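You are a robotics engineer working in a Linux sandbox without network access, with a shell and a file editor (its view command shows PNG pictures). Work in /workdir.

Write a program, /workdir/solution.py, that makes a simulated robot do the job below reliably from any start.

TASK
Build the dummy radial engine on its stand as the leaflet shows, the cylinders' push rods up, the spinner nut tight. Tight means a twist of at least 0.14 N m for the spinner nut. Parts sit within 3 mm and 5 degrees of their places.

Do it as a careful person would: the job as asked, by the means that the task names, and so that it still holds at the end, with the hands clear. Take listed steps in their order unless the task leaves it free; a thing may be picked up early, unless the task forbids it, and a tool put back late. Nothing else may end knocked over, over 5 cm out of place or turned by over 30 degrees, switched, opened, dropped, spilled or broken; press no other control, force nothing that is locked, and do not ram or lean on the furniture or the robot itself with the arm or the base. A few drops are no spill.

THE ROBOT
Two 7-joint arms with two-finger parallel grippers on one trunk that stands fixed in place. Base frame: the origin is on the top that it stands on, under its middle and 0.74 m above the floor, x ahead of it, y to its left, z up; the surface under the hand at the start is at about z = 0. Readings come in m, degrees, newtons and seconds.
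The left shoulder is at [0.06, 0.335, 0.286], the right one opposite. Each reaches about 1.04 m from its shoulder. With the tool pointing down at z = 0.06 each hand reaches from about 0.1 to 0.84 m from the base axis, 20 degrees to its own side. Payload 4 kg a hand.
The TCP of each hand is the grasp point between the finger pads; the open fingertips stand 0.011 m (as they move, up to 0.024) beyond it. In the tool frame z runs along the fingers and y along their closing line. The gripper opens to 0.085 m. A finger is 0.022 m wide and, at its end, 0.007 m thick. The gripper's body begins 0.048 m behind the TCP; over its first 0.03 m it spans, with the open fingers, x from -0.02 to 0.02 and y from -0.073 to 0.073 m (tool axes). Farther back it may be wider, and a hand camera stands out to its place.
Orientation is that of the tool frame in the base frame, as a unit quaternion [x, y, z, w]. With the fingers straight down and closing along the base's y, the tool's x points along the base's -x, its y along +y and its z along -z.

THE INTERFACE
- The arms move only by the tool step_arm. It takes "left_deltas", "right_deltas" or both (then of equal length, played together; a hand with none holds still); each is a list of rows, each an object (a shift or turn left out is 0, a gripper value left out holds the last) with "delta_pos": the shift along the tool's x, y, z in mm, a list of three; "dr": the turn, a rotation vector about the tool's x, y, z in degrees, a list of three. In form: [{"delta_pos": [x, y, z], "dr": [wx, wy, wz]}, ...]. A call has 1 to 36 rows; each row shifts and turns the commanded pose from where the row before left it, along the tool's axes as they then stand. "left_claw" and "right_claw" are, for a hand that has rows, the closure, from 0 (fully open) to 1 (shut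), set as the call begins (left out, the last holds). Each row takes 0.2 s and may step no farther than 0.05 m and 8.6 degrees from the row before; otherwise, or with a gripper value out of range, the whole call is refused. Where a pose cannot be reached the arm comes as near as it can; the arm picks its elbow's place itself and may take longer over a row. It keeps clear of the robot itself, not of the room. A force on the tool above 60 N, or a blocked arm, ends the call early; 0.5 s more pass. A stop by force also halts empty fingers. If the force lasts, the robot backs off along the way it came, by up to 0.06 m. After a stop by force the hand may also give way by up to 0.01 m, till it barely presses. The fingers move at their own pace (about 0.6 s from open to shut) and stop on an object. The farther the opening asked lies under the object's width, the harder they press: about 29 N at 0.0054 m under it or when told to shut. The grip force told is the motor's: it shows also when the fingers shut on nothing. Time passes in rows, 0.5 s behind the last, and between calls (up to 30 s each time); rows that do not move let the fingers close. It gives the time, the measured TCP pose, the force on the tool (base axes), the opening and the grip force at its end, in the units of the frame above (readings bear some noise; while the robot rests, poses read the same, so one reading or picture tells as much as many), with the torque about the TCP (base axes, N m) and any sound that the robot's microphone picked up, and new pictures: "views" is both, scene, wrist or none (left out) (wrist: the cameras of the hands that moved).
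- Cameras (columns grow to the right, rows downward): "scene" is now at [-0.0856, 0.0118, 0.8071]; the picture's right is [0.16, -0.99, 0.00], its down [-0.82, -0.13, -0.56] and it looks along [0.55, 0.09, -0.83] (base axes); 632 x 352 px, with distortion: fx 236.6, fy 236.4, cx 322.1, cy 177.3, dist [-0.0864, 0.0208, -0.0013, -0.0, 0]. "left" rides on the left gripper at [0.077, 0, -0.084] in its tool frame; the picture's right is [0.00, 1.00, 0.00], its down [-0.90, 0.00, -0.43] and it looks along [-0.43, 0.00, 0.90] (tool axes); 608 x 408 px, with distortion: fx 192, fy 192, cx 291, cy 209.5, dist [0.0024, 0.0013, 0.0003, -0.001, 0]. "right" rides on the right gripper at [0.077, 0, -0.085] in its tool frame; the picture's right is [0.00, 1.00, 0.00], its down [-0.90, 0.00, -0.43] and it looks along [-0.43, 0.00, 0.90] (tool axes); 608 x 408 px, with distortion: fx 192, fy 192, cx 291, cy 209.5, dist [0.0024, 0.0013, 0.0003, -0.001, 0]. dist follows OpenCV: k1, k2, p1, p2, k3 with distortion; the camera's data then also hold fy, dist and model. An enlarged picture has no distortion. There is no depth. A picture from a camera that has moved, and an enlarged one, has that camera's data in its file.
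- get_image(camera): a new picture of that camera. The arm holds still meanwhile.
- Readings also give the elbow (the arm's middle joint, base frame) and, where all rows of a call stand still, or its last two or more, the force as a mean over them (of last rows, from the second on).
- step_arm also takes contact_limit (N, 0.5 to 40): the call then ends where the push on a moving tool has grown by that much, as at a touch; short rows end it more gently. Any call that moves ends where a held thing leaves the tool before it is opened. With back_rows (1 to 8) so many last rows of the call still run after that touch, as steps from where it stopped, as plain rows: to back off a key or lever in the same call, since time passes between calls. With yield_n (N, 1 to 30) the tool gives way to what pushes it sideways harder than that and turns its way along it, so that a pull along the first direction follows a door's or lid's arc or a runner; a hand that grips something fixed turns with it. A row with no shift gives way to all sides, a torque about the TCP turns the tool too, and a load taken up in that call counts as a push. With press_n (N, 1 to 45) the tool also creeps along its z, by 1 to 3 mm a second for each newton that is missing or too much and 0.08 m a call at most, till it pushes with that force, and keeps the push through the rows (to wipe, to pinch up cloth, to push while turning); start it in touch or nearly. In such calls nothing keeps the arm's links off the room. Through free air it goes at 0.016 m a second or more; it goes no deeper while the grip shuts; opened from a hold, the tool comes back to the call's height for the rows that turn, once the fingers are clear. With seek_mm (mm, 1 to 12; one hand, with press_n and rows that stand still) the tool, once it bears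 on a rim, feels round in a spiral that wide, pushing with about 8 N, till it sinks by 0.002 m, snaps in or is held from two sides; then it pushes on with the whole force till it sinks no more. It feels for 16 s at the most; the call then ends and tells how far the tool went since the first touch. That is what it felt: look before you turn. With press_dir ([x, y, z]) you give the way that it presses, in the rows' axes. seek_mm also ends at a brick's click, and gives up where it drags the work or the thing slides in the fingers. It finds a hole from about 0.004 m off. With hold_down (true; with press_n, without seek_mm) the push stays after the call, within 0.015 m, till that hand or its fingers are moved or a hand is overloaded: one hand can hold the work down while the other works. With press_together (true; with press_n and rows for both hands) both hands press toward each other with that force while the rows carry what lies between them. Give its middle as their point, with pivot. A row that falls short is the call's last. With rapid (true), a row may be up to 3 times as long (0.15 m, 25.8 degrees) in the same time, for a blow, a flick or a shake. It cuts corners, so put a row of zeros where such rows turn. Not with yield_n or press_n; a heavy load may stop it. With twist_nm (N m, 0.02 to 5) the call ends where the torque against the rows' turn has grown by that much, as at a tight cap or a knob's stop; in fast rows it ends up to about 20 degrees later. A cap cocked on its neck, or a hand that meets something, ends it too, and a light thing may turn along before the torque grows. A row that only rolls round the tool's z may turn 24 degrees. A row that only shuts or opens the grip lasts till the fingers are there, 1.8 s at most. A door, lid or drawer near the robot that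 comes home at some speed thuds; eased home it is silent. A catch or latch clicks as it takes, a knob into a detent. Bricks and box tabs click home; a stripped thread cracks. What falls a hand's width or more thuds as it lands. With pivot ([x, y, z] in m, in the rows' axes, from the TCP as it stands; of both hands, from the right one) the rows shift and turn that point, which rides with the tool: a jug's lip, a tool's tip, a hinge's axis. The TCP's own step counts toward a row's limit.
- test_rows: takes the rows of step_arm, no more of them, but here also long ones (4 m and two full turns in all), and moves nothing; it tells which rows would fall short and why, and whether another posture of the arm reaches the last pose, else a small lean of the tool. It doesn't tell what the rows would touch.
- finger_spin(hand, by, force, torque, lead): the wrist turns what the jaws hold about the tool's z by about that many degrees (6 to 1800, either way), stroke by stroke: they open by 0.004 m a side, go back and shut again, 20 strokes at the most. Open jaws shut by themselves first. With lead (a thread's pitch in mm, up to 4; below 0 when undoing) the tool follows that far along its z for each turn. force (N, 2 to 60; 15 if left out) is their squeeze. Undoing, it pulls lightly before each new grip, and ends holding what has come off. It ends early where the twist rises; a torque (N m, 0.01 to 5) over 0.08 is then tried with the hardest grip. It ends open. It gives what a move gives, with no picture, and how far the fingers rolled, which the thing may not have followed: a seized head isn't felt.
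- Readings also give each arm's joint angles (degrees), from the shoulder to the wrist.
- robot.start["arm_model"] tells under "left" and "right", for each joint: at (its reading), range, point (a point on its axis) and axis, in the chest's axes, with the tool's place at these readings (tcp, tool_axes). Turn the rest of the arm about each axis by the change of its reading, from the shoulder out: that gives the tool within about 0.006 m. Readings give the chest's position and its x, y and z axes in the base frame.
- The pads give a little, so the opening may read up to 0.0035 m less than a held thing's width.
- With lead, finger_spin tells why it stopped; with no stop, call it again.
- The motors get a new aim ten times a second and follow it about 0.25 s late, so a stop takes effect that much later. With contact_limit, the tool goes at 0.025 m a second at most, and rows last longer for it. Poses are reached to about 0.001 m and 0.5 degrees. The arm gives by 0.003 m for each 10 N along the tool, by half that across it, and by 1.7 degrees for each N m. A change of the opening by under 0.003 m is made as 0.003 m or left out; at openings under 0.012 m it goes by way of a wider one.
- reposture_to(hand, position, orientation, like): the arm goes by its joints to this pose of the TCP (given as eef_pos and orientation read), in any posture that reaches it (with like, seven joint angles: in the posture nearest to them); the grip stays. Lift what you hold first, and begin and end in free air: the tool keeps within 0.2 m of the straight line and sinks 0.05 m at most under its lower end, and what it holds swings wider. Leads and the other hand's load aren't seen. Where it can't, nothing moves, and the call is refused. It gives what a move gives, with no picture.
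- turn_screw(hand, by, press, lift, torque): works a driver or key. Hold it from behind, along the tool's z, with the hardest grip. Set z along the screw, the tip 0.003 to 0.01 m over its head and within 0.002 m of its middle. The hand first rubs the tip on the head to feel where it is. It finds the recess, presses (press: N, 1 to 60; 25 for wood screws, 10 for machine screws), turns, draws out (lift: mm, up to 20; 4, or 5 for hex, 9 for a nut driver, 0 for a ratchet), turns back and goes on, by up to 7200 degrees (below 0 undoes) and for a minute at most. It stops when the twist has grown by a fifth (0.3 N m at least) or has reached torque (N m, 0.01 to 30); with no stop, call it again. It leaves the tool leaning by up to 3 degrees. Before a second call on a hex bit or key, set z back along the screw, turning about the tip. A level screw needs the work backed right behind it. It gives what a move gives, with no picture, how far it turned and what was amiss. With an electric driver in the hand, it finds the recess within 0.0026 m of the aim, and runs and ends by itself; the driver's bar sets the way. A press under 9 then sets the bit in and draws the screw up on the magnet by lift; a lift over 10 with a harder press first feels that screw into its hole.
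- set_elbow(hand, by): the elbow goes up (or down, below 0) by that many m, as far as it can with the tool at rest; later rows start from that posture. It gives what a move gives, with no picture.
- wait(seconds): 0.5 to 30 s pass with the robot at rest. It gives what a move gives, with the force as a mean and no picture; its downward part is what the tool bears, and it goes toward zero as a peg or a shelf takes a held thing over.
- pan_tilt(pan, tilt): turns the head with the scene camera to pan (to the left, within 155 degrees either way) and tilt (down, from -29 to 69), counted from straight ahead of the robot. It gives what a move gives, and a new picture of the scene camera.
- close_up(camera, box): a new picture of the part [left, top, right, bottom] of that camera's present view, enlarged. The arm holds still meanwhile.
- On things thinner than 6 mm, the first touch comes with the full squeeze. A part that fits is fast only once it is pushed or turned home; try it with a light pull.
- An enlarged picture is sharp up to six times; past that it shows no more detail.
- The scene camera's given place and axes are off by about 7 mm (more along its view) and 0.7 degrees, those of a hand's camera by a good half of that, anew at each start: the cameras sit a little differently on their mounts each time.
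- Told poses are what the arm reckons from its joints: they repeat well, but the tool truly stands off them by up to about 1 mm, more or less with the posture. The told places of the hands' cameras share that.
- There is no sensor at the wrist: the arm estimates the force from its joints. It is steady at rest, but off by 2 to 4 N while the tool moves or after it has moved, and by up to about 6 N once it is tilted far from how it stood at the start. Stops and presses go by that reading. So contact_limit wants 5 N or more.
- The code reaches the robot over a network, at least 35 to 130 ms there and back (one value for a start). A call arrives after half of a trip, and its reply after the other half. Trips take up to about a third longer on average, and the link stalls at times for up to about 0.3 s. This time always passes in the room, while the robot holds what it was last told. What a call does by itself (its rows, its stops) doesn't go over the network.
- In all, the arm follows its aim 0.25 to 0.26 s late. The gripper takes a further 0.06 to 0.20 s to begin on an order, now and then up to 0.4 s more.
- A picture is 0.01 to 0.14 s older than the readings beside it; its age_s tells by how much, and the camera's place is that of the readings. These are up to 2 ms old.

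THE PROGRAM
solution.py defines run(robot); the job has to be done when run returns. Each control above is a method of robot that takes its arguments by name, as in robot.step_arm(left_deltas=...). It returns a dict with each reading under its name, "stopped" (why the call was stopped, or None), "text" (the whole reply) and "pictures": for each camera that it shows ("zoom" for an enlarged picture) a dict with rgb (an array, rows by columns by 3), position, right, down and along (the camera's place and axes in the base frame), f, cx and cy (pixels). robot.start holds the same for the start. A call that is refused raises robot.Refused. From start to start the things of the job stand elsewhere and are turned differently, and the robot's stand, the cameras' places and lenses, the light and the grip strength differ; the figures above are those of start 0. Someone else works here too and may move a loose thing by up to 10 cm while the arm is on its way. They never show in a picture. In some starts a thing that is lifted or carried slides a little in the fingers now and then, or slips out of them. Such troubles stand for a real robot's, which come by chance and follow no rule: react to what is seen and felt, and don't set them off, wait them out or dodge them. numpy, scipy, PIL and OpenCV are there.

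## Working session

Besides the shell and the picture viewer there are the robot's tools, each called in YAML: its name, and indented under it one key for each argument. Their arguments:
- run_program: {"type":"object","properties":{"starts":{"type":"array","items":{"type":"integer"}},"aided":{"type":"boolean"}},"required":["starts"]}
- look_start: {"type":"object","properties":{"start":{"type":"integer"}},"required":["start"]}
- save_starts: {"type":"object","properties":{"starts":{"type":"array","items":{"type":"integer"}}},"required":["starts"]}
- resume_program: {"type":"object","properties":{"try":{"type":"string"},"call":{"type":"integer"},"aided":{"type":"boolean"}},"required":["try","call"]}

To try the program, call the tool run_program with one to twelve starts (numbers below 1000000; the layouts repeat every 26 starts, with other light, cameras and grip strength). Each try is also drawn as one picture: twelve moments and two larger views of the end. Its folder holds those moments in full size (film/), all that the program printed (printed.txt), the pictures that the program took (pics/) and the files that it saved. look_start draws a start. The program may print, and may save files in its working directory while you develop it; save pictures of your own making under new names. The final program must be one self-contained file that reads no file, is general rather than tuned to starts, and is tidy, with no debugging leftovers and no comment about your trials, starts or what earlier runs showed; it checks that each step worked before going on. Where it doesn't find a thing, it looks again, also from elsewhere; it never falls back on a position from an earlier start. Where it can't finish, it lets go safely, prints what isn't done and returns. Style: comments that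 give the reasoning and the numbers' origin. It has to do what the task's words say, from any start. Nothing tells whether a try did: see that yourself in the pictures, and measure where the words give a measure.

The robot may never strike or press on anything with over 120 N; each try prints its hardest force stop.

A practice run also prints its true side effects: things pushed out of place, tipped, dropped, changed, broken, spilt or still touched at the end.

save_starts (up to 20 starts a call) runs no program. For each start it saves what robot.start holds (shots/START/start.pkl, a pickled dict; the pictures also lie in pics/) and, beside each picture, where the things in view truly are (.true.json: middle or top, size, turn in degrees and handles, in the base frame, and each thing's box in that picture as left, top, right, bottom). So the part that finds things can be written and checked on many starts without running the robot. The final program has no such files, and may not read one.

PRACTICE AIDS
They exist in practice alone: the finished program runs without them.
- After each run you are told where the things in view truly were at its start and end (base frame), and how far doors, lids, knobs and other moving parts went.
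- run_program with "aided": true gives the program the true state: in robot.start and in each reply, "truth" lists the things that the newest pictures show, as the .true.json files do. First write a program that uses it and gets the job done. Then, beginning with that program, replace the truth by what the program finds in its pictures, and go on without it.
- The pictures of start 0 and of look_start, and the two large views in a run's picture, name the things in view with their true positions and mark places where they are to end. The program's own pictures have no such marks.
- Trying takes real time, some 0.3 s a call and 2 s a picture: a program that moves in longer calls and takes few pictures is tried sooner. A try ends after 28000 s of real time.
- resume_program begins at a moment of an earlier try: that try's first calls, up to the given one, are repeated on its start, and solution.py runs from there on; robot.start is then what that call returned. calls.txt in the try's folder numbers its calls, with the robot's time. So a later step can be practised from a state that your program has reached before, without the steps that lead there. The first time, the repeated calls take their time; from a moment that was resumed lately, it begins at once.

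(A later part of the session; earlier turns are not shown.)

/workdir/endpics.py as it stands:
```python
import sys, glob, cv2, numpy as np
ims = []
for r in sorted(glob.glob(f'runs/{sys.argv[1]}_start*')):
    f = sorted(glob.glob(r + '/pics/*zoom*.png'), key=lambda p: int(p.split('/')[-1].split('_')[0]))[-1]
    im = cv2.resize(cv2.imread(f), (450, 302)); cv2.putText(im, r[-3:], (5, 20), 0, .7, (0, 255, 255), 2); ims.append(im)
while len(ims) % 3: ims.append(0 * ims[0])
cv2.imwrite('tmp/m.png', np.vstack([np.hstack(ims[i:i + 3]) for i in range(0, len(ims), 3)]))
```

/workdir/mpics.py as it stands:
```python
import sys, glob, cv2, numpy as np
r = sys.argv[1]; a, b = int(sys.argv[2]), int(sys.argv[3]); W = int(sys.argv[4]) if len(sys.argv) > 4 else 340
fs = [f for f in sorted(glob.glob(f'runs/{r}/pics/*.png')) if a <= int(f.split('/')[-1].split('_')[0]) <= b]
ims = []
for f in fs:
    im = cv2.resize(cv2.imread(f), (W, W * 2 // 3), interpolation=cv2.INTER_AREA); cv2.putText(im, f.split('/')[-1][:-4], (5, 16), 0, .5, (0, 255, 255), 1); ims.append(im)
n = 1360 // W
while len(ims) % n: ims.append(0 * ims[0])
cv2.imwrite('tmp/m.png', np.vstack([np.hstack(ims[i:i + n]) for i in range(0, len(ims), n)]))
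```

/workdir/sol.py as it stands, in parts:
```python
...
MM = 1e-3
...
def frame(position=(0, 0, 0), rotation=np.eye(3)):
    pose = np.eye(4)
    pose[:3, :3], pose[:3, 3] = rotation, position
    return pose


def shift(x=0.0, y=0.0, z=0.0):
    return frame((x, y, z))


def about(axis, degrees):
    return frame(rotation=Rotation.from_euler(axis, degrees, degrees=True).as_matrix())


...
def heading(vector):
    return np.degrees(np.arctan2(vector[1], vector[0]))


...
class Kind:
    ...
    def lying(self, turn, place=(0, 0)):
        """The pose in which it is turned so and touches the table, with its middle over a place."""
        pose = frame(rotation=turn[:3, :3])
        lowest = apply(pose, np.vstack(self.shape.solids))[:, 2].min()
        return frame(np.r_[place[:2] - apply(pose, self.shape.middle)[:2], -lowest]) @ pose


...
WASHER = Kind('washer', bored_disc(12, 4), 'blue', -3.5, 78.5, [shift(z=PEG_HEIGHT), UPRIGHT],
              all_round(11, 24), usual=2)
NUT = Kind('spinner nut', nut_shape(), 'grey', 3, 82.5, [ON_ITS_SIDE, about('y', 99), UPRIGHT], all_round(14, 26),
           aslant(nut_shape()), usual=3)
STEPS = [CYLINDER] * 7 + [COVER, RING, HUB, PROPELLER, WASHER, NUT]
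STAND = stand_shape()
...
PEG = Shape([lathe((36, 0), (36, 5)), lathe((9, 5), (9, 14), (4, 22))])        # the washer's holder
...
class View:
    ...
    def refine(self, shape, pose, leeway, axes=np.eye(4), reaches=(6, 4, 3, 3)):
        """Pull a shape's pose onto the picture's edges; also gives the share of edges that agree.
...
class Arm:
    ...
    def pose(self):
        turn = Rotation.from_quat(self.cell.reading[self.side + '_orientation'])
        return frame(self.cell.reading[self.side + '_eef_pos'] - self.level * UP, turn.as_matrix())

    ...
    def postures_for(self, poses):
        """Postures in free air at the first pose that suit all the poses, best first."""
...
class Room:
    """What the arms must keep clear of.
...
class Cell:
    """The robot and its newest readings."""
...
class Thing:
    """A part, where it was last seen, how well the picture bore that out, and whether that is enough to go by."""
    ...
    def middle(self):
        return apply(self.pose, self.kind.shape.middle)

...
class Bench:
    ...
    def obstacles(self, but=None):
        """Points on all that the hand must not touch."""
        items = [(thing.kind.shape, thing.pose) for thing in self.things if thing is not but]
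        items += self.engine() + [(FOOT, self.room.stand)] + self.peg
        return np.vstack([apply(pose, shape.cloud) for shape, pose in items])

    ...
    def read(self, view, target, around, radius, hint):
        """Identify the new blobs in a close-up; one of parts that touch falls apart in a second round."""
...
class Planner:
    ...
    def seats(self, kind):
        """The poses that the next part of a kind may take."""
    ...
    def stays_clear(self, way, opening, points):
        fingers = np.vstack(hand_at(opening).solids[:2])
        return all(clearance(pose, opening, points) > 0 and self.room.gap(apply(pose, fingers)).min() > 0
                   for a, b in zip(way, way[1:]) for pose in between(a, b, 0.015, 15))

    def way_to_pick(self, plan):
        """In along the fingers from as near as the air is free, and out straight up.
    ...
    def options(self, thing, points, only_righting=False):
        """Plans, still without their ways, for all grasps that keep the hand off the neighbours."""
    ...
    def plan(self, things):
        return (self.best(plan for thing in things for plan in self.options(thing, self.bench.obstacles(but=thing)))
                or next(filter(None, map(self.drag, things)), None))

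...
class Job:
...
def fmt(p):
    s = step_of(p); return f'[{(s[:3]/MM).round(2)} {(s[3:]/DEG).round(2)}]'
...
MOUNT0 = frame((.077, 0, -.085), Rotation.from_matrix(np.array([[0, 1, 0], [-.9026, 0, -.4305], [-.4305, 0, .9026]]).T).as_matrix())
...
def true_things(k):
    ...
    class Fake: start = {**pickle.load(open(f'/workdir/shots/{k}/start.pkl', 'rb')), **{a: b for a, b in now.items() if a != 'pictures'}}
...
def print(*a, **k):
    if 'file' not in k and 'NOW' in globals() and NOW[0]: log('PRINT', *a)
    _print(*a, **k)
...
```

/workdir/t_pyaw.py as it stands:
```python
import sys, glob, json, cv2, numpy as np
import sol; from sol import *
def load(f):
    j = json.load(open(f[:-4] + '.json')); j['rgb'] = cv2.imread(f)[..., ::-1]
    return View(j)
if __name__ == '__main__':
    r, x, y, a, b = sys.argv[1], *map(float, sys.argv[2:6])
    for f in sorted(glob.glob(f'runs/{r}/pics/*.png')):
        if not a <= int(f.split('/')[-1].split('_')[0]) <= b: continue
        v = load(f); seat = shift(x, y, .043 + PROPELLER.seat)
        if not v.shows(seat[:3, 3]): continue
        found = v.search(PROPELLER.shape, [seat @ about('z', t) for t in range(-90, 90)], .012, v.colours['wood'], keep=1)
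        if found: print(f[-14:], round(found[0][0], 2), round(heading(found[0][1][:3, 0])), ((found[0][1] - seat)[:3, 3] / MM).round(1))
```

View /workdir/tmp/m.png

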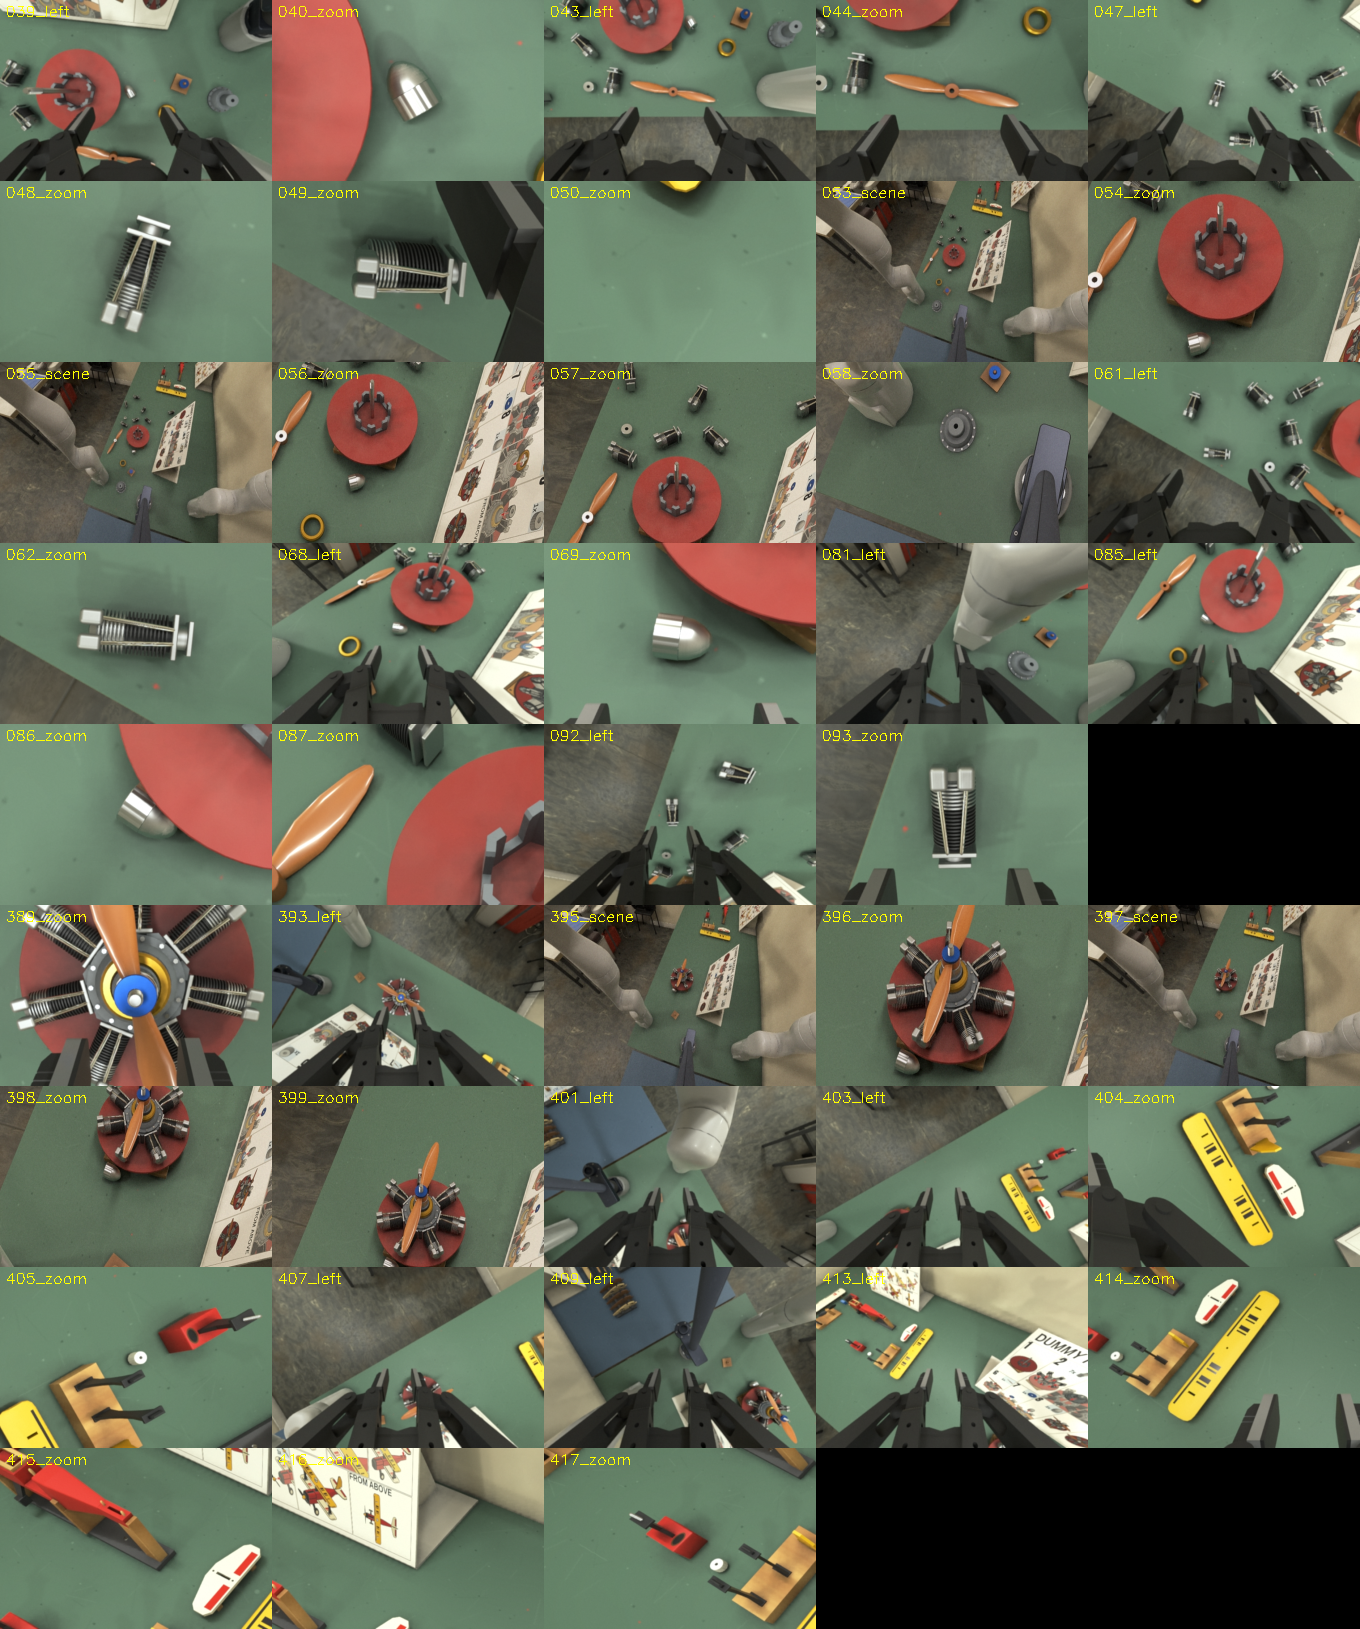

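```bash
cd /workdir && cat t_sim.py
```

```text
"""Kinematic stand-in for the robot: finds planning dead ends. usage: t_sim.py first last [pslip] [v]"""
import pickle, time, sys, copy, traceback
import importlib, os
sol = importlib.import_module(os.environ.get('SOL', 'sol'))
globals().update({k: v for k, v in vars(sol).items() if not k.startswith('__')})
import builtins; print = builtins.print
ST = pickle.load(open('/workdir/tmp/stands.pkl', 'rb'))
EV = []; W = {}
class Lost(Exception): pass
for n in 'log st log_held log_fitted snapshot log_survey'.split(): setattr(sol, n, lambda *a, **k: None)
sol.print = lambda *a: EV.append('<' + ' '.join(map(str, a)).replace('Setback: ', '').replace('the ', '')[:60] + '>')
def log_plan(p):
    g = p.grasp
    EV.append(f"{p.thing.kind.name[:4]}{'' if p.arm is W['job'].builder else '(H)'}" + ('DRAG' if g is None else f"{g.leans[0]:+.0f}{'F' * p.fetch}{'' if g.rights else 'L'}{'d' * (len(p.way) > 3)}" + f"@{p.goal[0][0,3]:.2f},{p.goal[0][1,3]:.2f}" * p.fetch))
sol.log_plan = log_plan
Cell.call = sol._call
def free_place(kind, pose, others):
    room = W['true']; body = apply(pose, kind.shape.cloud)
    pts = np.vstack([apply(t.pose, t.kind.shape.cloud) for t in others] + [apply(room.stand, FOOT.cloud)] + [apply(p, s.cloud) for s, p in W['peg']])
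    feet = min(norm((body - a.chain.points[1])[:, :2], axis=1).min() for a in W['job'].cell.arms)
    return (KDTree(pts).query(body)[0].min() > 0.004 and FOOT.gap(apply(inv(room.stand), body)).min() > .002 and STAND.gap(apply(inv(room.stand), body)).min() > 0.002
            and room.gap(body).min() > 0 and feet > 0.06 and room.inside_table(body).min() > -0.01)
class Fake:
    class Refused(Exception): pass
    def __init__(s, k, rng):
        s.start = pickle.load(open(f'/workdir/shots/{k}/start.pkl', 'rb')); s.rng = rng; s.t = 0; s.slip_at = None
        s.r = {a: b for a, b in s.start.items() if a != 'pictures'}
    def arm(s, side): return W['job'].cell.arms[side == 'right']
    def put(s, side, q):
        T = s.arm(side).chain.forward(q[None])[0][0]
        s.r.update({side + '_joint angles': np.degrees(q), side + '_eef_pos': T[:3, 3], side + '_orientation': Rotation.from_matrix(T[:3, :3]).as_quat()})
        return T
    def reply(s, **k): return {**s.r, 't': s.t, 'stopped': None, 'text': '', **k}
    def tick(s, side, dt, T):
        s.t += dt; arm = s.arm(side)
        if s.slip_at and arm.load and s.t > s.slip_at:
            s.slip_at = None; kind = arm.load; at = T @ arm.held; room = W['true']; h = at[2, 3]
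            r = room.from_stand(at[:3, 3])
            if r < 0.1:
                if h < 0.09 and r < .045 or r < 0.006: return False       # on its way in
                EV.append('[ENGINE]'); return False
            if room.inside_table(at[:3, 3]) < 0: raise Lost(f'fell off ({kind.name})')
            for n in range(200):
                rest = kind.rests[s.rng.integers(len(kind.rests))] if h > 0.05 and s.rng.random() < .6 else kind.rests[0 if kind is NUT else -1 if kind is WASHER else 0]
                if kind is WASHER: rest = kind.rests[1]
                pose = kind.lying(about('z', s.rng.uniform(0, 360)) @ rest, at[:2, 3] + s.rng.normal(0, (0.2 if kind is NUT else 0.1) * h + n * .0003, 2))
                if free_place(kind, pose, W['things']): break
            W['things'].append(Thing(kind, pose, 2.3)); s.r[side + '_gripper_width'] = 0.0
            EV.append(f'[slip up={pose[2,2]:.1f} {pose[:2,3].round(2)}]'); return True
    def reposture_to(s, hand, position, orientation, like):
        arm = s.arm(hand); q0 = arm.posture; T = frame(position, Rotation.from_quat(orientation).as_matrix())
        q = arm.chain.settle(np.radians(like)[None] + s.rng.normal(0, 1.5 * DEG, 7), T, 5)[0][0]
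        for qq in np.linspace(q0, q, 11)[1:]:
            if s.tick(hand, (np.abs(q - q0).max() / DEG / 20 + .8) / 10, s.put(hand, qq)): return s.reply(stopped='the held thing left the tool')
        job = W['job']; p = job.plan
        if p and not arm.load and W['moves'] and p.thing.kind is not WASHER and s.rng.random() < 0.08:
            true = min(W['things'], key=lambda t: norm(t.middle - p.thing.middle), default=None)
            for _ in range(50 if true and true.kind is not WASHER else 0):
                pose = frame(about('z', s.rng.uniform(0, 360))[:3, 0] * s.rng.uniform(.03, .1) + true.middle) @ about('z', s.rng.uniform(-15, 15)) @ frame(-true.middle) @ true.pose
                mid = apply(pose, true.kind.shape.middle)
                if (free_place(true.kind, pose, [t for t in W['things'] if t is not true]) and W['true'].from_stand(mid) > .11 and W['true'].inside_table(mid) > .04 and W['true'].gap(mid) > .02):
                    true.pose = pose; W['moves'] -= 1; EV.append(f'[moved {true.kind.name[:4]} {mid[:2].round(2)}]'); break
        return s.reply()
    def step_arm(s, **a):
        side = 'left' if 'left_deltas' in a else 'right'; arm = s.arm(side); q = arm.posture; T = arm.aim; p = W['job'].plan
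        if side + '_claw' in a:
            w = 0.085 * (1 - a[side + '_claw']); s.t += .6
            if w == 0 and p and p.grasp:
                true = [t for t in W['things'] if norm(t.middle - p.thing.middle) < .005]
                if true:
                    W['things'].remove(true[0]); w = p.grasp.span
                    s.slip_at = s.t + s.rng.uniform(1, 8) if s.rng.random() < W['pslip'] else None
            s.r[side + '_gripper_width'] = w
        for row in a[side + '_deltas']:
            T = T @ nudge(np.r_[np.array(row.get('delta_pos', [0, 0, 0])) * MM, np.array(row.get('dr', [0, 0, 0])) * DEG])
            qq, ok = arm.chain.settle(q[None], T, 5)
            if not ok[0] or (qq[0] < arm.chain.low).any() or (qq[0] > arm.chain.high).any(): return s.reply(text='out of reach')
            q = qq[0]
            if s.tick(side, 0.5 if 'contact_limit' in a else 0.2, s.put(side, q)): return s.reply(stopped='the held thing left the tool')
        s.t += .5
        return s.reply()
    def finger_spin(s, **a): s.t += 50; s.slip_at = None; return s.reply(stopped='twist', **{'fingers rolled': 3})
    def wait(s, seconds): s.t += seconds; return s.reply()
def survey(self, camera, around, radius, again=None):
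    if isinstance(camera, Head): radius, sure = 0.9, False
    else: radius, sure = max(radius, .1), True
    near = lambda t: norm(t.middle - around) < radius
    same = lambda a, b: a.kind is b.kind and norm(a.pose - b.pose) < .01
    if sure: self.things = [t for t in self.things if t is not again and (not near(t) or any(same(t, u) for u in W['things']))]
    self.things += [Thing(t.kind, t.pose, 2.3, sure) for t in W['things'] if near(t) and not any(same(t, u) for u in self.things)]
    self.peg = W['peg']
Bench.survey = survey; Bench.refine_leaflet = lambda *a: None; Arm.look = lambda *a: None; Head.align = lambda *a: None
def calibrate(self, engine, guess):
    poses = [self.pose_to_see(guess[:3, 3] + .02 * UP, .3, turn, 30) for turn in range(0, 360, 30)]
    poses = [p for p in poses if len(self.postures_for([p]))]
    if not poses: raise Setback('no cal')
    self.travel([poses[W['rng'].integers(len(poses))]]); return guess
Arm.calibrate = calibrate
Job.measure_load = Job.is_seated = lambda *a: True; Job.square_up = lambda *a: None
_let = Job.let_go
def let_go(self, arm, *a):
    p = arm.plan
    if self.bench.things and self.bench.things[-1].pose is p.goal[0]: W['things'].append(Thing(p.thing.kind, p.goal[0], 2.3))
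    _let(arm, *a)
Job.let_go = let_go
_drag = Job.drag
def drag(self, plan):
    min(W['things'], key=lambda t: norm(t.middle - plan.thing.middle)).pose = plan.goal[0]; _drag(self, plan)
Job.drag = drag
def episode(n, pslip):
    k = n % 26; rng = np.random.default_rng(n); EV.clear()
    robot = Fake(k, rng); cell = Cell(robot); p, table, bounds = ST[k]; things, lf = true_things(k)
    stand = frame(p - [.002, 0, 0]) @ about('z', round(heading(table[:3, 1]) / 5) * 5); table = about('z', heading(stand[:3, 0]) - 90)
    leaflet = frame(np.r_[lf['centre'][:2], 0]) @ about('z', lf['yaw'] + 180) @ shift(y=.0965)
    b = np.array(bounds); y = stand[:3, 3] @ table[:3, 1]; b[:, 1] = y - .25, y + .65
    W.update(true=Room(stand, leaflet, table, b), things=things, rng=rng, moves=2, pslip=pslip, peg=[(PEG, frame(t.pose[:3, 3] * [1, 1, 0])) for t in things if t.kind is WASHER])
    b = b.copy(); b[1, 1] = max(y + rng.uniform(.622, .657), *(a.chain.points[1] @ table[:3, 1] + .095 for a in cell.arms)); b[0, 1] += rng.uniform(-.022, .007)
    cell.room = Room(stand, leaflet @ shift(*rng.normal(0, .003, 2)), table, b)
    for a in cell.arms: a.random = np.random.default_rng(n)
    job = W['job'] = Job(cell); t0 = time.process_time()
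    try: job.build(); job.withdraw(); res = 'ok'
    except Lost as e: res = f'LOST {e}'
    except (Setback, Unfinished) as e:
        res = f'FAIL {e} ' + str([(t.middle[:2].round(3).tolist(), round(t.pose[2, 2], 1), round(heading(t.pose[:3, 0]))) for t in things if t.kind is job.bench.due]).replace('np.float64', '')
    except Exception: res = 'CRASH ' + traceback.format_exc()
    odd = sum(e[0] == '<' and 'slipped' not in e for e in EV)
    return f'{n} L{k} {res} odd={odd} n={len(EV)} t={robot.t:.0f} cpu={time.process_time() - t0:.0f} | ' + ' '.join(EV)
if __name__ == '__main__':
    for n in range(int(sys.argv[1]), int(sys.argv[2])): print(episode(n, float(sys.argv[3]) if len(sys.argv) > 3 else 0), flush=True)
```

```bash
cd /workdir && cat > t_rim.py <<'EOF'
"""which nut poses near the rim have a plan: t_rim.py layout nfitted"""
import sys; from t_sim import *
def setup(k, nfit, things=None):
    rng = np.random.default_rng(k); robot = Fake(k, rng); cell = Cell(robot); p, table, bounds = ST[k]; all_things, lf = true_things(k)
    stand = frame(p - [.002, 0, 0]) @ about('z', round(heading(table[:3, 1]) / 5) * 5); table = about('z', heading(stand[:3, 0]) - 90)
    leaflet = frame(np.r_[lf['centre'][:2], 0]) @ about('z', lf['yaw'] + 180) @ shift(y=.0965)
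    b = np.array(bounds); y = stand[:3, 3] @ table[:3, 1]; b[:, 1] = y - .25, y + .635
    cell.room = Room(stand, leaflet, table, b); job = W['job'] = Job(cell)
    for kind in STEPS[:nfit]: job.bench.fitted.append(Thing(kind, job.planner.seats(kind)[0]))
    if nfit > 10: cell.room.posts.append((0.118, 0.125))
    job.bench.things = [t for t in all_things if t.kind in STEPS[nfit:] and t.kind is not NUT]
    for t in job.bench.things: t.merit = 2.3
    job.bench.peg = [(PEG, frame(t.pose[:3, 3] * [1, 1, 0])) for t in all_things if t.kind is WASHER]
    return job
def describe(p): return p and (p.arm.side, 'DRAG' if p.grasp is None else (round(p.grasp.span / MM), np.round(p.grasp.leans).tolist(), len(p.way), round(p.cost)))
if __name__ == '__main__':
    for nfit in 0, 12:
        job = setup(14, nfit); print(job.room.stand[:3, 3])
        for rest in NUT.rests[:2]:
            for dx in -.002, 0, .002:
                nut = Thing(NUT, NUT.lying(about('z', -35) @ rest, np.array([.311 + dx, .195])), 2.3); job.bench.things.append(nut)
                print(nfit, round(rest[2, 2], 2), dx, describe(job.planner.plan([nut])), len(list(job.planner.options(nut, job.bench.obstacles(but=nut)))))
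                job.bench.things.remove(nut)
EOF
python t_rim.py; cat > t_id.py <<'EOF'
import sol; from sol import *
from t_pyaw import load
import t_rim
job = t_rim.setup(14, 0); b = job.bench; b.things = []
v = load('runs/037_start326/pics/086_zoom.png'); w = load('runs/037_start326/pics/085_left.png')
p, share = w.refine(STAND, b.room.stand, (5, 5, 5, .3, .3, 2), reaches=(10, 8, 6, 4, 3, 3)); print(share, fmt(inv(b.room.stand) @ p))
v.pose = b.room.stand @ inv(p) @ v.pose; v.tool = v.pose @ inv(MOUNT0)
sol.log_found = lambda view, blob, thing, hint: print(blob.sum(), thing and (thing.kind.name, thing.middle.round(3), heading(thing.pose[:3, 2]), thing.merit), sol.RIVALS)
b.read(v, np.array([.311, .195, .012]), np.array([.3, .18, 0]), .3, None); print([(t.kind.name, t.sure) for t in b.things], len(b.strangers))
EOF
python t_id.py
```

```text
[0.40059988 0.15889829 0.043     ]
0 0.0 -0.002 None 22
0 0.0 0 None 18
0 0.0 0.002 None 16
0 -0.16 -0.002 None 22
0 -0.16 0 None 18
0 -0.16 0.002 None 16
[0.40059988 0.15889829 0.043     ]
12 0.0 -0.002 None 20
12 0.0 0 None 16
12 0.0 0.002 None 14
12 -0.16 -0.002 None 20
12 -0.16 0 None 16
12 -0.16 0.002 None 14
0.927710843373494 [[-3.02  0.87  7.6 ] [0.   0.38 0.3 ]]
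4906 ('spinner nut', array([0.312, 0.196, 0.013]), np.float64(-97.59375370695182), np.float64(1.616616232254926)) [('spi', 2.52), ('spi', 2.25), ('dri', 2.11)]
[('spinner nut', False)] 0
```

```bash
cd /workdir && cat > tmp/q.py <<'EOF'
from t_rim import *
job = setup(14, 0); P = job.planner
nut = Thing(NUT, NUT.lying(about('z', -35) @ NUT.rests[0], np.array([.311, .195])), 2.3); job.bench.things.append(nut)
for p in sorted(P.options(nut, job.bench.obstacles(but=nut)), key=lambda p: p.cost):
    tool = nut.pose @ p.grasp.tool
    print(p.arm.side, round(p.grasp.span / MM), np.round(p.grasp.leans), round(p.cost), tool[:3, 2].round(2), tool[:3, 0].round(2), 'at', len(p.arm.postures_for([tool @ shift(z=-.08)])), len(p.arm.postures_for([tool @ shift(z=-.08), tool])), P.stays_clear([tool @ shift(z=-.08), tool], p.opening, p.points), P.way_to_pick(p) is not None)
EOF
PYTHONPATH=. python tmp/q.py; python -c "
import cv2
a=cv2.imread('/workdir/runs/037_start326/pics/086_zoom.png'); b=cv2.imread('/workdir/runs/037_start326/pics/069_zoom.png')
cv2.imwrite('/workdir/tmp/m.png', cv2.hconcat([b,a]))"
```

```text
Traceback (most recent call last):
  File "/workdir/tmp/q.py", line 1, in <module>
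    from t_rim import *
  File "/workdir/t_rim.py", line 2, in <module>
    import sys; from t_sim import *
                ^^^^^^^^^^^^^^^^^^^
  File "/workdir/t_sim.py", line 4, in <module>
    sol = importlib.import_module(os.environ.get('SOL', 'sol'))
  File "/workdir/sol.py", line 17, in <module>
    import cv2
ModuleNotFoundError: No module named 'cv2'
```

View /workdir/tmp/m.png

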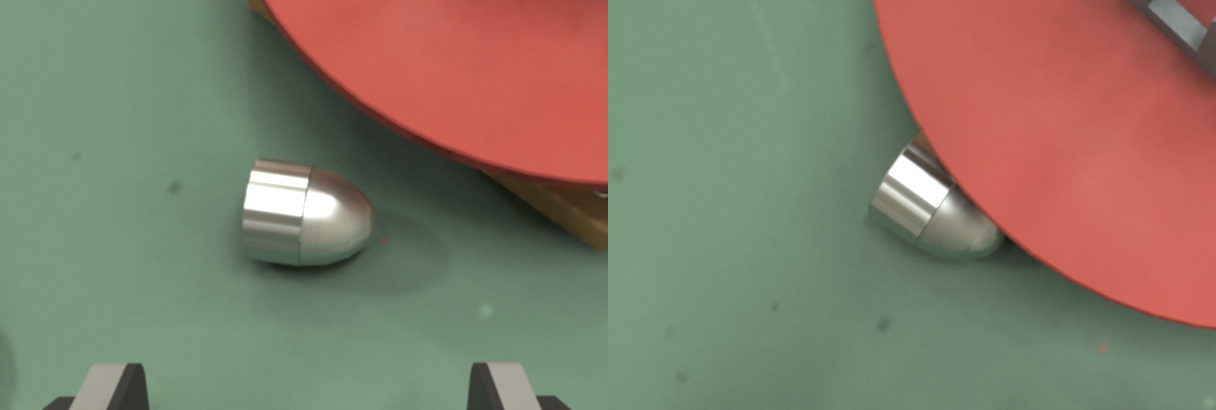

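```bash
cd /workdir && cat > t_q.py <<'EOF'
from t_rim import *
job = setup(14, 0); P = job.planner
nut = Thing(NUT, NUT.lying(about('z', -97.6) @ NUT.rests[0], np.array([.312, .196])), 2.3); job.bench.things.append(nut)
print(nut.pose[:3, 2])
for p in sorted(P.options(nut, job.bench.obstacles(but=nut)), key=lambda p: p.cost):
    tool = nut.pose @ p.grasp.tool
    print(p.arm.side, round(p.grasp.span / MM), np.round(p.grasp.leans), round(p.cost), tool[:3, 2].round(2), tool[:3, 0].round(2), 'at', len(p.arm.postures_for([tool @ shift(z=-.08)])), len(p.arm.postures_for([tool @ shift(z=-.08), tool])), P.stays_clear([tool @ shift(z=-.08), tool], p.opening, p.points), P.way_to_pick(p) is not None)
nut.pose = NUT.lying(about('z', -66 - 60) @ NUT.rests[0], np.array([.289, .156]))
from t_pyaw import load
for n in '068_left', '069_zoom':
    v = load(f'runs/037_start326/pics/{n}.png'); T = v.pose @ inv(MOUNT0); print(T[:3].round(3))
EOF
python t_q.py; grep -h -A6 "PLAN spinner nut.*span 3[0-9]" runs/03[0-5]*/log.txt | grep -E "PLAN|shut|PRINT|held" | cut -c1-170 | head -40
```

```text
[-0.13225639 -0.99121554  0.        ]
left 35 [60. 51.] 265 [ 0.83 -0.26 -0.5 ] [ 0.48 -0.15  0.87] at 0 0 True False
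left 35 [45. 54.] 269 [ 0.71  0.03 -0.71] [0.71 0.03 0.71] at 0 0 True False
left 35 [45. 36.] 272 [ 0.67 -0.21 -0.71] [ 0.67 -0.21  0.71] at 0 0 True False
right 35 [60. 51.] 335 [ 0.83 -0.26 -0.5 ] [ 0.48 -0.15  0.87] at 0 0 True False
right 35 [45. 54.] 339 [ 0.71  0.03 -0.71] [0.71 0.03 0.71] at 9 7 True True
right 35 [45. 36.] 342 [ 0.67 -0.21 -0.71] [ 0.67 -0.21  0.71] at 0 0 True False
[[ 0.542  0.641  0.543  0.233]
 [ 0.45  -0.767  0.457  0.108]
 [ 0.71  -0.003 -0.704  0.083]]
[[ 0.542  0.641  0.543  0.233]
 [ 0.45  -0.767  0.457  0.108]
 [ 0.71  -0.003 -0.704  0.083]]
104 PLAN spinner nut left [0.291 0.157 0.013] span 35 leans [45. 54.] open 51 cost 263 fetch drawn
135 shut z=27.6 off=[[-0.4  -0.15 -0.03] [ 0.04 -0.12  0.09]] F=[ 4.5  0.6 -1.1] w=0.0 stop=None
135 PRINT Setback: the fingers missed the spinner nut.
144 PLAN spinner nut left [0.295 0.234 0.013] span 34 leans [0. 0.] open 50 cost 201 fetch 
170 shut z=25.6 off=[[-0.31 -0.36 -0.48] [0.07 0.22 0.15]] F=[3.2 1.5 4.6] w=25.3 stop=None
178 held 35 spinner nut 0.48 [[ 0.14 -0.    0.07] [-0. -0.  0.]] w=25.3 truth spinner  d=[0.5 8.  1.2] yaw -57.0 tilt 95
533 PLAN spinner nut left [0.303 0.182 0.013] span 36 leans [30. 39.] open 52 cost 243 fetch 
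550 shut z=29.2 off=[[-0.14 -0.78 -0.19] [0.12 0.17 0.04]] F=[ 1.1 -0.5  2. ] w=36.0 stop=None
570 held 85 spinner nut 1.24 [[-0.68 -0.1   1.29] [-0.02 -0.02 -0.01]] w=36.0 truth spinner  d=[ 0.   0.4 -1.9] yaw 92.0 tilt 95
158 PLAN spinner nut left [0.268 0.158 0.013] span 35 leans [0. 9.] open 51 cost 209 fetch 
172 shut z=27.8 off=[[-0.57 -0.12 -0.16] [0.23 0.01 0.04]] F=[0.8 0.  0.4] w=34.4 stop=None
182 held 29 spinner nut 1.07 [[-1.22 -0.05 -0.06] [ 0. -0.  0.]] w=34.4 truth spinner  d=[-0.4  1.4  0.6] yaw -90.0 tilt 92
684 PLAN spinner nut left [0.152 0.137 0.013] span 35 leans [30. 21.] open 51 cost 231 fetch 
694 shut z=27.8 off=[[-0.01 -0.43 -0.38] [0.1  0.16 0.19]] F=[-2.8 -2.8 -0.5] w=34.7 stop=None
702 held 89 spinner nut 1.12 [[-0.11  0.22  1.61] [ 0.01 -0.01  0.  ]] w=34.7 truth spinner  d=[ 1.  -0.9 -1.4] yaw 108.0 tilt 92
74 PLAN spinner nut right [0.29  0.18  0.013] span 31 leans [45. 54.] open 47 cost 324 fetch drawn
168 shut z=27.2 off=[[-0.   -0.14 -0.62] [ 0.13  0.03 -0.17]] F=[-2.2  0.   2.9] w=25.9 stop=None
131 PLAN spinner nut right [ 0.373 -0.289  0.013] span 34 leans [15.  6.] open 50 cost 214 fetch drawn
148 shut z=27.0 off=[[ 0.22 -0.48  0.22] [-0.   -0.09  0.09]] F=[-1.  -0.4  0.3] w=33.8 stop=None
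157 held 32 spinner nut 1.17 [[-1.37 -0.13 -0.15] [0. 0. 0.]] w=33.8 truth spinner  d=[-0.4 -0.5 -0.5] yaw -34.0 tilt 97
152 PLAN spinner nut left [0.269 0.158 0.013] span 35 leans [-0. -9.] open 51 cost 241 fetch 
183 shut z=27.7 off=[[-0.25 -0.28  0.02] [-0.11 -0.03  0.19]] F=[0.  1.4 1.1] w=33.3 stop=None
194 held 34 spinner nut 0.69 [[0.62 0.   1.68] [ 0.  0. -0.]] w=33.3 truth spinner  d=[-2.1 -1.2 -1.2] yaw 69.0 tilt 90
614 PLAN spinner nut left [0.195 0.125 0.013] span 36 leans [15.  6.] open 52 cost 215 fetch 
628 shut z=26.9 off=[[0.19 0.82 0.14] [0.1  0.11 0.18]] F=[ 0.4 -0.2 -0.9] w=35.9 stop=None
642 held 82 spinner nut 1.29 [[-0.3   0.13 -0.05] [0.01 0.01 0.  ]] w=35.9 truth spinner  d=[-0.2 -0.6 -0. ] yaw 22.0 tilt 94
473 PLAN spinner nut left [0.148 0.144 0.013] span 35 leans [15.  6.] open 51 cost 217 fetch 
489 shut z=27.2 off=[[0.51 0.09 0.03] [-0.08  0.03  0.11]] F=[ 1.9 -0.1  1.1] w=32.8 stop=None
495 held 79 spinner nut 0.73 [[-0.59  0.07  5.98] [0.01 0.   0.  ]] w=32.8 truth spinner  d=[ 1.9 -2.7 -5.8] yaw 122.0 tilt 90
581 PLAN spinner nut left [0.153 0.137 0.013] span 35 leans [30. 21.] open 51 cost 231 fetch 
592 shut z=27.5 off=[[ 0.27 -0.2   0.11] [ 0.03  0.1  -0.08]] F=[-0.9 -1.6  0.8] w=34.7 stop=None
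600 held 81 spinner nut 1.16 [[0.22 0.1  0.21] [ 0.01 -0.01  0.  ]] w=34.7 truth spinner  d=[ 0.2  0.  -0.5] yaw 115.0 tilt 91
82 PLAN spinner nut left [0.291 0.157 0.013] span 35 leans [45. 54.] open 51 cost 265 fetch drawn
100 shut z=27.4 off=[[-0.3  -0.17  0.36] [ 0.2   0.09 -0.05]] F=[ 0.1 -1.8  0.8] w=0.0 stop=None
100 PRINT Setback: the fingers missed the spinner nut.
249 PLAN spinner nut left [0.298 0.225 0.013] span 31 leans [0. 9.] open 47 cost 208 fetch 
273 shut z=25.7 off=[[-0.07  0.03 -0.21] [ 0.11 -0.01 -0.01]] F=[-0.4 -0.1  0.3] w=24.7 stop=None
282 held 35 spinner nut 0.55 [[0.29 0.1  4.49] [0. 0. 0.]] w=24.7 truth spinner  d=[-1.5  3.  -3.5] yaw -172.0 tilt 97
172 PLAN spinner nut left [0.27  0.159 0.013] span 35 leans [-0.  9.] open 51 cost 209 fetch 
184 shut z=27.6 off=[[-0.67  0.27  0.13] [ 0.12 -0.11  0.15]] F=[-0.6  0.9  0.5] w=34.8 stop=None
```

```bash
cd /workdir; cat runs/0[23][0-9]_*/log.txt 2>/dev/null | grep -o "PRINT Setback: .*" | sort | uniq -c | sort -rn | head -30; cat runs/0[23][0-9]_*/log.txt | grep -o "PLAN [a-z]* " | sort | uniq -c; for f in runs/0[23][0-9]_*/log.txt; do grep -B4 "nut slipped" $f | grep -E "PLAN|shut|!" | cut -c1-210 | sed "s|^|${f:5:12} |"; done | head -40; sed -n 300,420p runs/037_start324/calls.txt | grep -B4 -A1 wait | tr '\n' ' '; ls runs/037_start333/pics | grep png | tr '\n' ' '
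```

```text
     71 PRINT Setback: reposture_to was refused: it found no way there; nothing moved.
     12 PRINT Setback: the fingers missed the cylinder.
      9 PRINT Setback: the left arm finds no free way.
      8 PRINT Setback: the spinner nut slipped out.
      6 PRINT Setback: the spinner nut cannot be made out from close by.
      6 PRINT Setback: the right arm finds no free way.
      6 PRINT Setback: the fingers missed the propeller.
      4 PRINT Setback: the right arm was stopped: stopped in row 3 (right hand): the arm was blocked (forearm on something outside); the commanded pose is now the measured one.
      4 PRINT Setback: the cylinder slipped out.
      3 PRINT Setback: the right arm was stopped: stopped in row 2 (right hand): the arm was blocked (forearm on something outside); the commanded pose is now the measured one.
      3 PRINT Setback: the fingers missed the spinner nut.
      3 PRINT Setback: the cover slipped out.
      2 PRINT Setback: the right arm was stopped: stopped in row 3 (right hand): the arm was blocked; the commanded pose is now the measured one.
      2 PRINT Setback: the fingers missed the ignition ring.
      2 PRINT Setback: the fingers missed the drive hub.
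      2 PRINT Setback: the fingers missed the cover.
      2 PRINT Setback: the drive hub slipped out.
      2 PRINT Setback: the cylinder does not go on.
      1 PRINT Setback: the right arm was stopped: stopped in row 4 (right hand): the arm was blocked (forearm on something outside); the commanded pose is now the measured one.
      1 PRINT Setback: the propeller slipped out.
      1 PRINT Setback: the propeller sits askew in the fingers.
      1 PRINT Setback: the propeller cannot be made out from close by.
      1 PRINT Setback: the left arm was stopped: stopped in row 2 (left hand): the held thing left the tool; the commanded pose is now the measured one.
      1 PRINT Setback: the ignition ring slipped out.
      1 PRINT Setback: the fingers met something beside the drive hub.
      1 PRINT Setback: the cover does not go on.
     60 PLAN cover 
    523 PLAN cylinder 
     77 PLAN drive 
     59 PLAN ignition 
     97 PLAN propeller 
    257 PLAN spinner 
     52 PLAN washer 
020_start7/l 746 shut z=25.6 off=[[-0.14 -0.3   0.23] [ 0.06  0.22 -0.08]] F=[0.5 0.9 0.4] w=25.2 stop=None
020_start7/l 750 ! reposture_to stopped (left hand): the held thing left the tool; the commanded pose is now the measured one None [(array([0.597, 0.206, 0.106]), array([0.6  , 0.207, 0.123]), 0.0, 'spinner nut')]
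028_start54/ 483 shut z=31.0 off=[[ 0.12 -0.17  0.25] [-0.16  0.11 -0.05]] F=[-0.6 -3.2  1.2] w=25.9 stop=None
028_start54/ 484 ! step_arm stopped in row 5 (left hand): the held thing left the tool; the commanded pose is now the measured one None [(array([0.746, 0.198, 0.031]), array([0.745, 0.198, 0.115]), 0.0, 'spinner nut')]
028_start54/ 512 shut z=27.1 off=[[0.02 0.29 0.24] [0.11 0.12 0.01]] F=[-0.2 -1.9  1.2] w=25.6 stop=None
028_start54/ 520 ! step_arm stopped in row 4 (left hand): the held thing left the tool; the commanded pose is now the measured one None [(array([0.66 , 0.18 , 0.128]), array([0.66 , 0.18 , 0.062]), 0.0, 'spinner nut')]
028_start8/l 670 shut z=29.1 off=[[0.12 0.43 0.03] [ 0.15 -0.02  0.16]] F=[-1.1 -3.8  0. ] w=24.8 stop=None
028_start8/l 671 ! step_arm stopped in row 4 (left hand): the held thing left the tool; the commanded pose is now the measured one None [(array([ 0.124, -0.211,  0.029]), array([ 0.124, -0.211,  0.104]), 0.0, 'spinner nut')
033_start11/ 646 shut z=32.3 off=[[-0.55  0.67 -0.83] [-0.27 -0.01 -0.07]] F=[-2.5  0.8  1. ] w=24.7 stop=None
033_start11/ 654 ! reposture_to stopped (right hand): the held thing left the tool; the commanded pose is now the measured one None [(array([0.267, 0.148, 0.159]), array([ 0.16 , -0.092,  0.211]), 0.0, 'spinner nut')]
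033_start25/ 585 shut z=27.2 off=[[ 0.   -0.29  0.46] [-0.15  0.14 -0.01]] F=[-0.6 -0.2 -0.2] w=25.3 stop=None
033_start25/ 589 ! reposture_to stopped (left hand): the held thing left the tool; the commanded pose is now the measured one None [(array([0.63 , 0.224, 0.168]), array([0.64 , 0.211, 0.288]), 0.0, 'spinner nut')]
035_start253 664 shut z=31.4 off=[[-0.24  0.19 -0.06] [-0.03 -0.29  0.06]] F=[-1.6 -1.7  0.3] w=25.2 stop=None
035_start253 678 ! step_arm stopped in row 4 (right hand): the held thing left the tool; the commanded pose is now the measured one None [(array([ 0.654, -0.197,  0.123]), array([ 0.654, -0.198,  0.059]), 0.0, 'spinner nut'
035_start259 643 shut z=28.0 off=[[-0.25 -0.33  0.03] [ 0.18 -0.01  0.07]] F=[-0.7 -1.1 -0.1] w=25.8 stop=None
035_start259 644 ! step_arm stopped in row 4 (left hand): the held thing left the tool; the commanded pose is now the measured one None [(array([0.22 , 0.374, 0.028]), array([0.22 , 0.374, 0.108]), 0.0, 'spinner nut')]
410 615.2 s step_arm 411 617.6 s step_arm 412 619.2 s step_arm 413 621.2 s step_arm 414 623.7 s wait 415 624.9 s step_arm 000_left.png 000_right.png 000_scene.png 001_scene.png 002_scene.png 006_zoom.png 009_zoom.png 012_zoom.png 015_zoom.png 017_zoom.png 020_zoom.png 022_left.png 025_left.png 026_zoom.png 027_zoom.png 028_zoom.png 029_zoom.png 031_zoom.png 032_zoom.png 033_zoom.png 036_left.png 037_zoom.png 038_zoom.png 041_scene.png 042_zoom.png 043_scene.png 044_zoom.png 045_zoom.png 046_zoom.png 047_zoom.png 049_zoom.png 050_zoom.png 053_left.png 054_zoom.png 057_left.png 058_zoom.png 059_zoom.png 062_left.png 063_zoom.png 064_zoom.png 068_left.png 070_left.png 075_left.png 076_zoom.png 081_left.png 082_zoom.png 083_zoom.png 084_zoom.png 093_zoom.png 103_zoom.png 107_left.png 108_zoom.png 116_zoom.png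 126_zoom.png 131_left.png 132_zoom.png 140_zoom.png 149_zoom.png 155_left.png 156_zoom.png 164_zoom.png 173_zoom.png 179_left.png 180_zoom.png 189_zoom.png 198_zoom.png 203_left.png 204_zoom.png 211_zoom.png 221_zoom.png 226_left.png 227_zoom.png 230_left.png 231_zoom.png 233_left.png 234_zoom.png 235_zoom.png 239_left.png 240_zoom.png 250_zoom.png 257_zoom.png 268_zoom.png 285_zoom.png 292_left.png 293_zoom.png 301_zoom.png 311_zoom.png 315_left.png 316_zoom.png 325_zoom.png 332_zoom.png 338_left.png 339_zoom.png 347_zoom.png 352_zoom.png 358_left.png 359_zoom.png 367_zoom.png 372_zoom.png 378_left.png 379_zoom.png 387_zoom.png 392_left.png 393_zoom.png 399_left.png 400_zoom.png 408_zoom.png 413_zoom.png 417_left.png 418_zoom.png 428_zoom.png 435_left.png 436_zoom.png 437_zoom.png 446_zoom.png 462_zoom.png 
```

```bash
cd /workdir && python mpics.py 037_start333 221 311 340; sed -n 195,290p runs/037_start333/calls.txt | awk '{printf "%s:%s:%s  ", $1, $2, substr($4,1,4)} END {print ""}'; grep -B14 "cylinder does not go on" runs/0[23][0-9]_*/log.txt | cut -c1-220 | tail -32
```

```text
195:304.9:clos  196:306.3:repo  197:309.5:repo  198:309.6:get_  199:309.7:clos  200:316.4:repo  201:316.5:get_  202:316.7:clos  203:317.3:clos  204:323.4:repo  205:324.2:step  206:324.3:get_  207:324.5:clos  208:329.5:step  209:331.9:step  210:332.9:step  211:334.5:step  212:341.1:repo  213:346.2:repo  214:347.9:step  215:348.0:clos  216:349.1:step  217:349.9:step  218:350.6:step  219:351.8:step  220:352.5:step  221:353.3:step  222:353.4:clos  223:354.5:step  224:357.2:step  225:357.9:step  226:359.7:step  227:360.4:step  228:361.2:step  229:362.6:step  230:363.4:step  231:364.1:step  232:364.2:clos  233:365.3:step  234:368.1:step  235:368.9:step  236:370.5:step  237:371.3:step  238:372.1:step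  239:373.4:step  240:374.2:step  241:376.8:wait  242:378.3:step  243:379.6:repo  244:383.7:repo  245:387.6:repo  246:388.5:repo  247:390.1:step  248:390.1:clos  249:392.0:step  250:392.9:step  251:394.0:step  252:395.4:step  253:398.5:repo  254:399.5:step  255:399.6:get_  256:399.8:clos  257:401.4:step  258:403.8:step  259:405.0:step  260:406.6:step  261:418.7:repo  262:420.6:step  263:420.7:clos  264:421.9:step  265:422.7:step  266:423.4:step  267:424.2:step  268:425.3:step  269:426.4:step  270:427.4:step  271:428.7:step  272:428.8:clos  273:430.1:step  274:433.8:repo  275:434.8:step  276:434.9:get_  277:435.1:clos  278:437.0:step  279:439.4:step  280:440.6:step  281:442.2:step  282:444.0:repo  283:446.2:repo  284:447.4:step  285:447.5:clos  286:448.5:step  287:450.3:step  288:458.8:step  289:459.6:step  290:461.0:step  
runs/020_start45/log.txt-255 held 36 cylinder 1.5 [[-0.46 -0.16 -0.04] [-0.05 -0.16 -0.1 ]] w=25.7 truth finned c d=[0.3 0.2 0.4] yaw 90.0 tilt 0
runs/020_start45/log.txt-261 depth [[-0.06 -0.64  0.72] [-0.05  0.16  0.3 ]] [-1.  -0.5  2.6] True
runs/020_start45/log.txt-263 FITTED 37 cylinder 0.8 [[-0.   -0.74  0.4 ] [-0.53  0.19  0.24]] truth finned c d=[-0.5  0.6  0.3] yaw 90.0 tilt 0
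runs/020_start45/log.txt-264 PLAN cylinder right [ 0.15  -0.183  0.015] span 26 leans [-30.] play 0.016 cost 46  
runs/020_start45/log.txt-272 survey 38 1
runs/020_start45/log.txt-272 found 39 cylinder yaw 106 up 1.00 m 2.09 [ 0.151 -0.183  0.015] [('cyl', 2.99), ('spi', 2.6), ('spi', 2.6)] truth finned c d=[0.6 0.1 0.4] yaw 106.0 tilt 0
runs/020_start45/log.txt-272 glide margin [0.006]
runs/020_start45/log.txt-278 shut z=31.4 off=[[-0.25 -0.34 -0.32] [ 0.07 -0.12 -0.05]] F=[-1.8 -1.   0.6] w=25.7 stop=None
runs/020_start45/log.txt-286 held 40 cylinder 1.07 [[ 5.98 -0.06 -2.7 ] [-0.1   0.76 -0.14]] w=25.7 truth finned c d=[-4.9  4.   3.2] yaw 141.0 tilt 0
runs/020_start45/log.txt-288 depth [[ 1.36  0.33 27.13] [-0.    0.   -0.11]] [-0.9 -0.3  1.6] False
runs/020_start45/log.txt-290 held 41 cylinder 1.2 [[ 0.16 -0.02  0.83] [0.02 0.83 0.04]] w=25.7 truth finned c d=[-4.3  4.   3.3] yaw 141.0 tilt 1
runs/020_start45/log.txt-292 depth [[ 2.05 -0.84 26.46] [-0.18  0.61  0.11]] [-0.6 -0.9  9.6] False
runs/020_start45/log.txt-294 held 42 cylinder 1.3 [[0.11 0.01 0.33] [0.01 0.17 0.  ]] w=25.7 truth finned c d=[-3.9  4.6  2.4] yaw 141.0 tilt 2
runs/020_start45/log.txt-296 depth [[ 1.9  -0.84 26.1 ] [-0.02 -0.01  0.1 ]] [-0.1 -0.7  1.4] False
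runs/020_start45/log.txt:297 PRINT Setback: the cylinder does not go on.
--
runs/020_start8/log.txt-200 held 36 cylinder 1.38 [[-1.1   0.12 -0.25] [ 0.04 -0.35 -0.26]] w=25.5 truth finned c d=[ 1.7 -0.  -0.8] yaw -141.0 tilt 1
runs/020_start8/log.txt-206 depth [[-0.79 -0.26 -0.1 ] [-0.07  0.38  0.17]] [3.1 1.9 6.5] True
runs/020_start8/log.txt-209 FITTED 37 cylinder 0.81 [[0.32 0.08 0.32] [ 0.36 -0.18 -0.15]] truth finned c d=[1.6 0.  0.3] yaw -141.0 tilt 0
runs/020_start8/log.txt-210 PLAN cylinder left [0.639 0.135 0.015] span 26 leans [0.] play 0.016 cost 2  
runs/020_start8/log.txt-215 survey 38 1
runs/020_start8/log.txt-215 found 39 cylinder yaw -87 up 1.00 m 2.49 [0.638 0.136 0.015] [('cyl', 3.39), ('cyl', 3.14), ('spi', 2.21)] truth finned c d=[1.8 0.3 0.4] yaw -87.0 tilt 0
runs/020_start8/log.txt-215 glide margin [0.059]
runs/020_start8/log.txt-220 shut z=28.2 off=[[-0.21  0.23  0.57] [ 0.16  0.   -0.03]] F=[ 0.3 -1.8  1.5] w=25.5 stop=None
runs/020_start8/log.txt-226 held 40 cylinder 1.35 [[-1.5  -0.09 -0.34] [ 0.   -0.58  0.17]] w=25.5 truth finned c d=[ 0.9  0.9 -0.7] yaw -90.0 tilt 0
runs/020_start8/log.txt-230 depth [[-0.09  0.39 20.47] [0.08 0.33 0.15]] [-0.2 -0.2  1.3] False
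runs/020_start8/log.txt-231 held 41 cylinder 1.39 [[ 0.05 -0.02 -0.09] [ 0.02 -0.09  0.07]] w=25.5 truth finned c d=[ 1.9  0.7 -1.3] yaw -90.0 tilt 1
runs/020_start8/log.txt-235 depth [[-0.96  0.35 20.17] [-0.22 -0.23  0.  ]] [-0.1 -1.9  1.9] False
runs/020_start8/log.txt-237 held 42 cylinder 1.41 [[ 0.08 -0.08 -0.11] [ 0.01 -0.06  0.18]] w=25.5 truth finned c d=[ 1.2  1.3 -1.3] yaw -90.0 tilt 0
runs/020_start8/log.txt-240 depth [[-0.12 -0.37 20.59] [ 0.28  0.32 -0.1 ]] [ 0.1 -1.3  8.9] False
runs/020_start8/log.txt:241 PRINT Setback: the cylinder does not go on.
```

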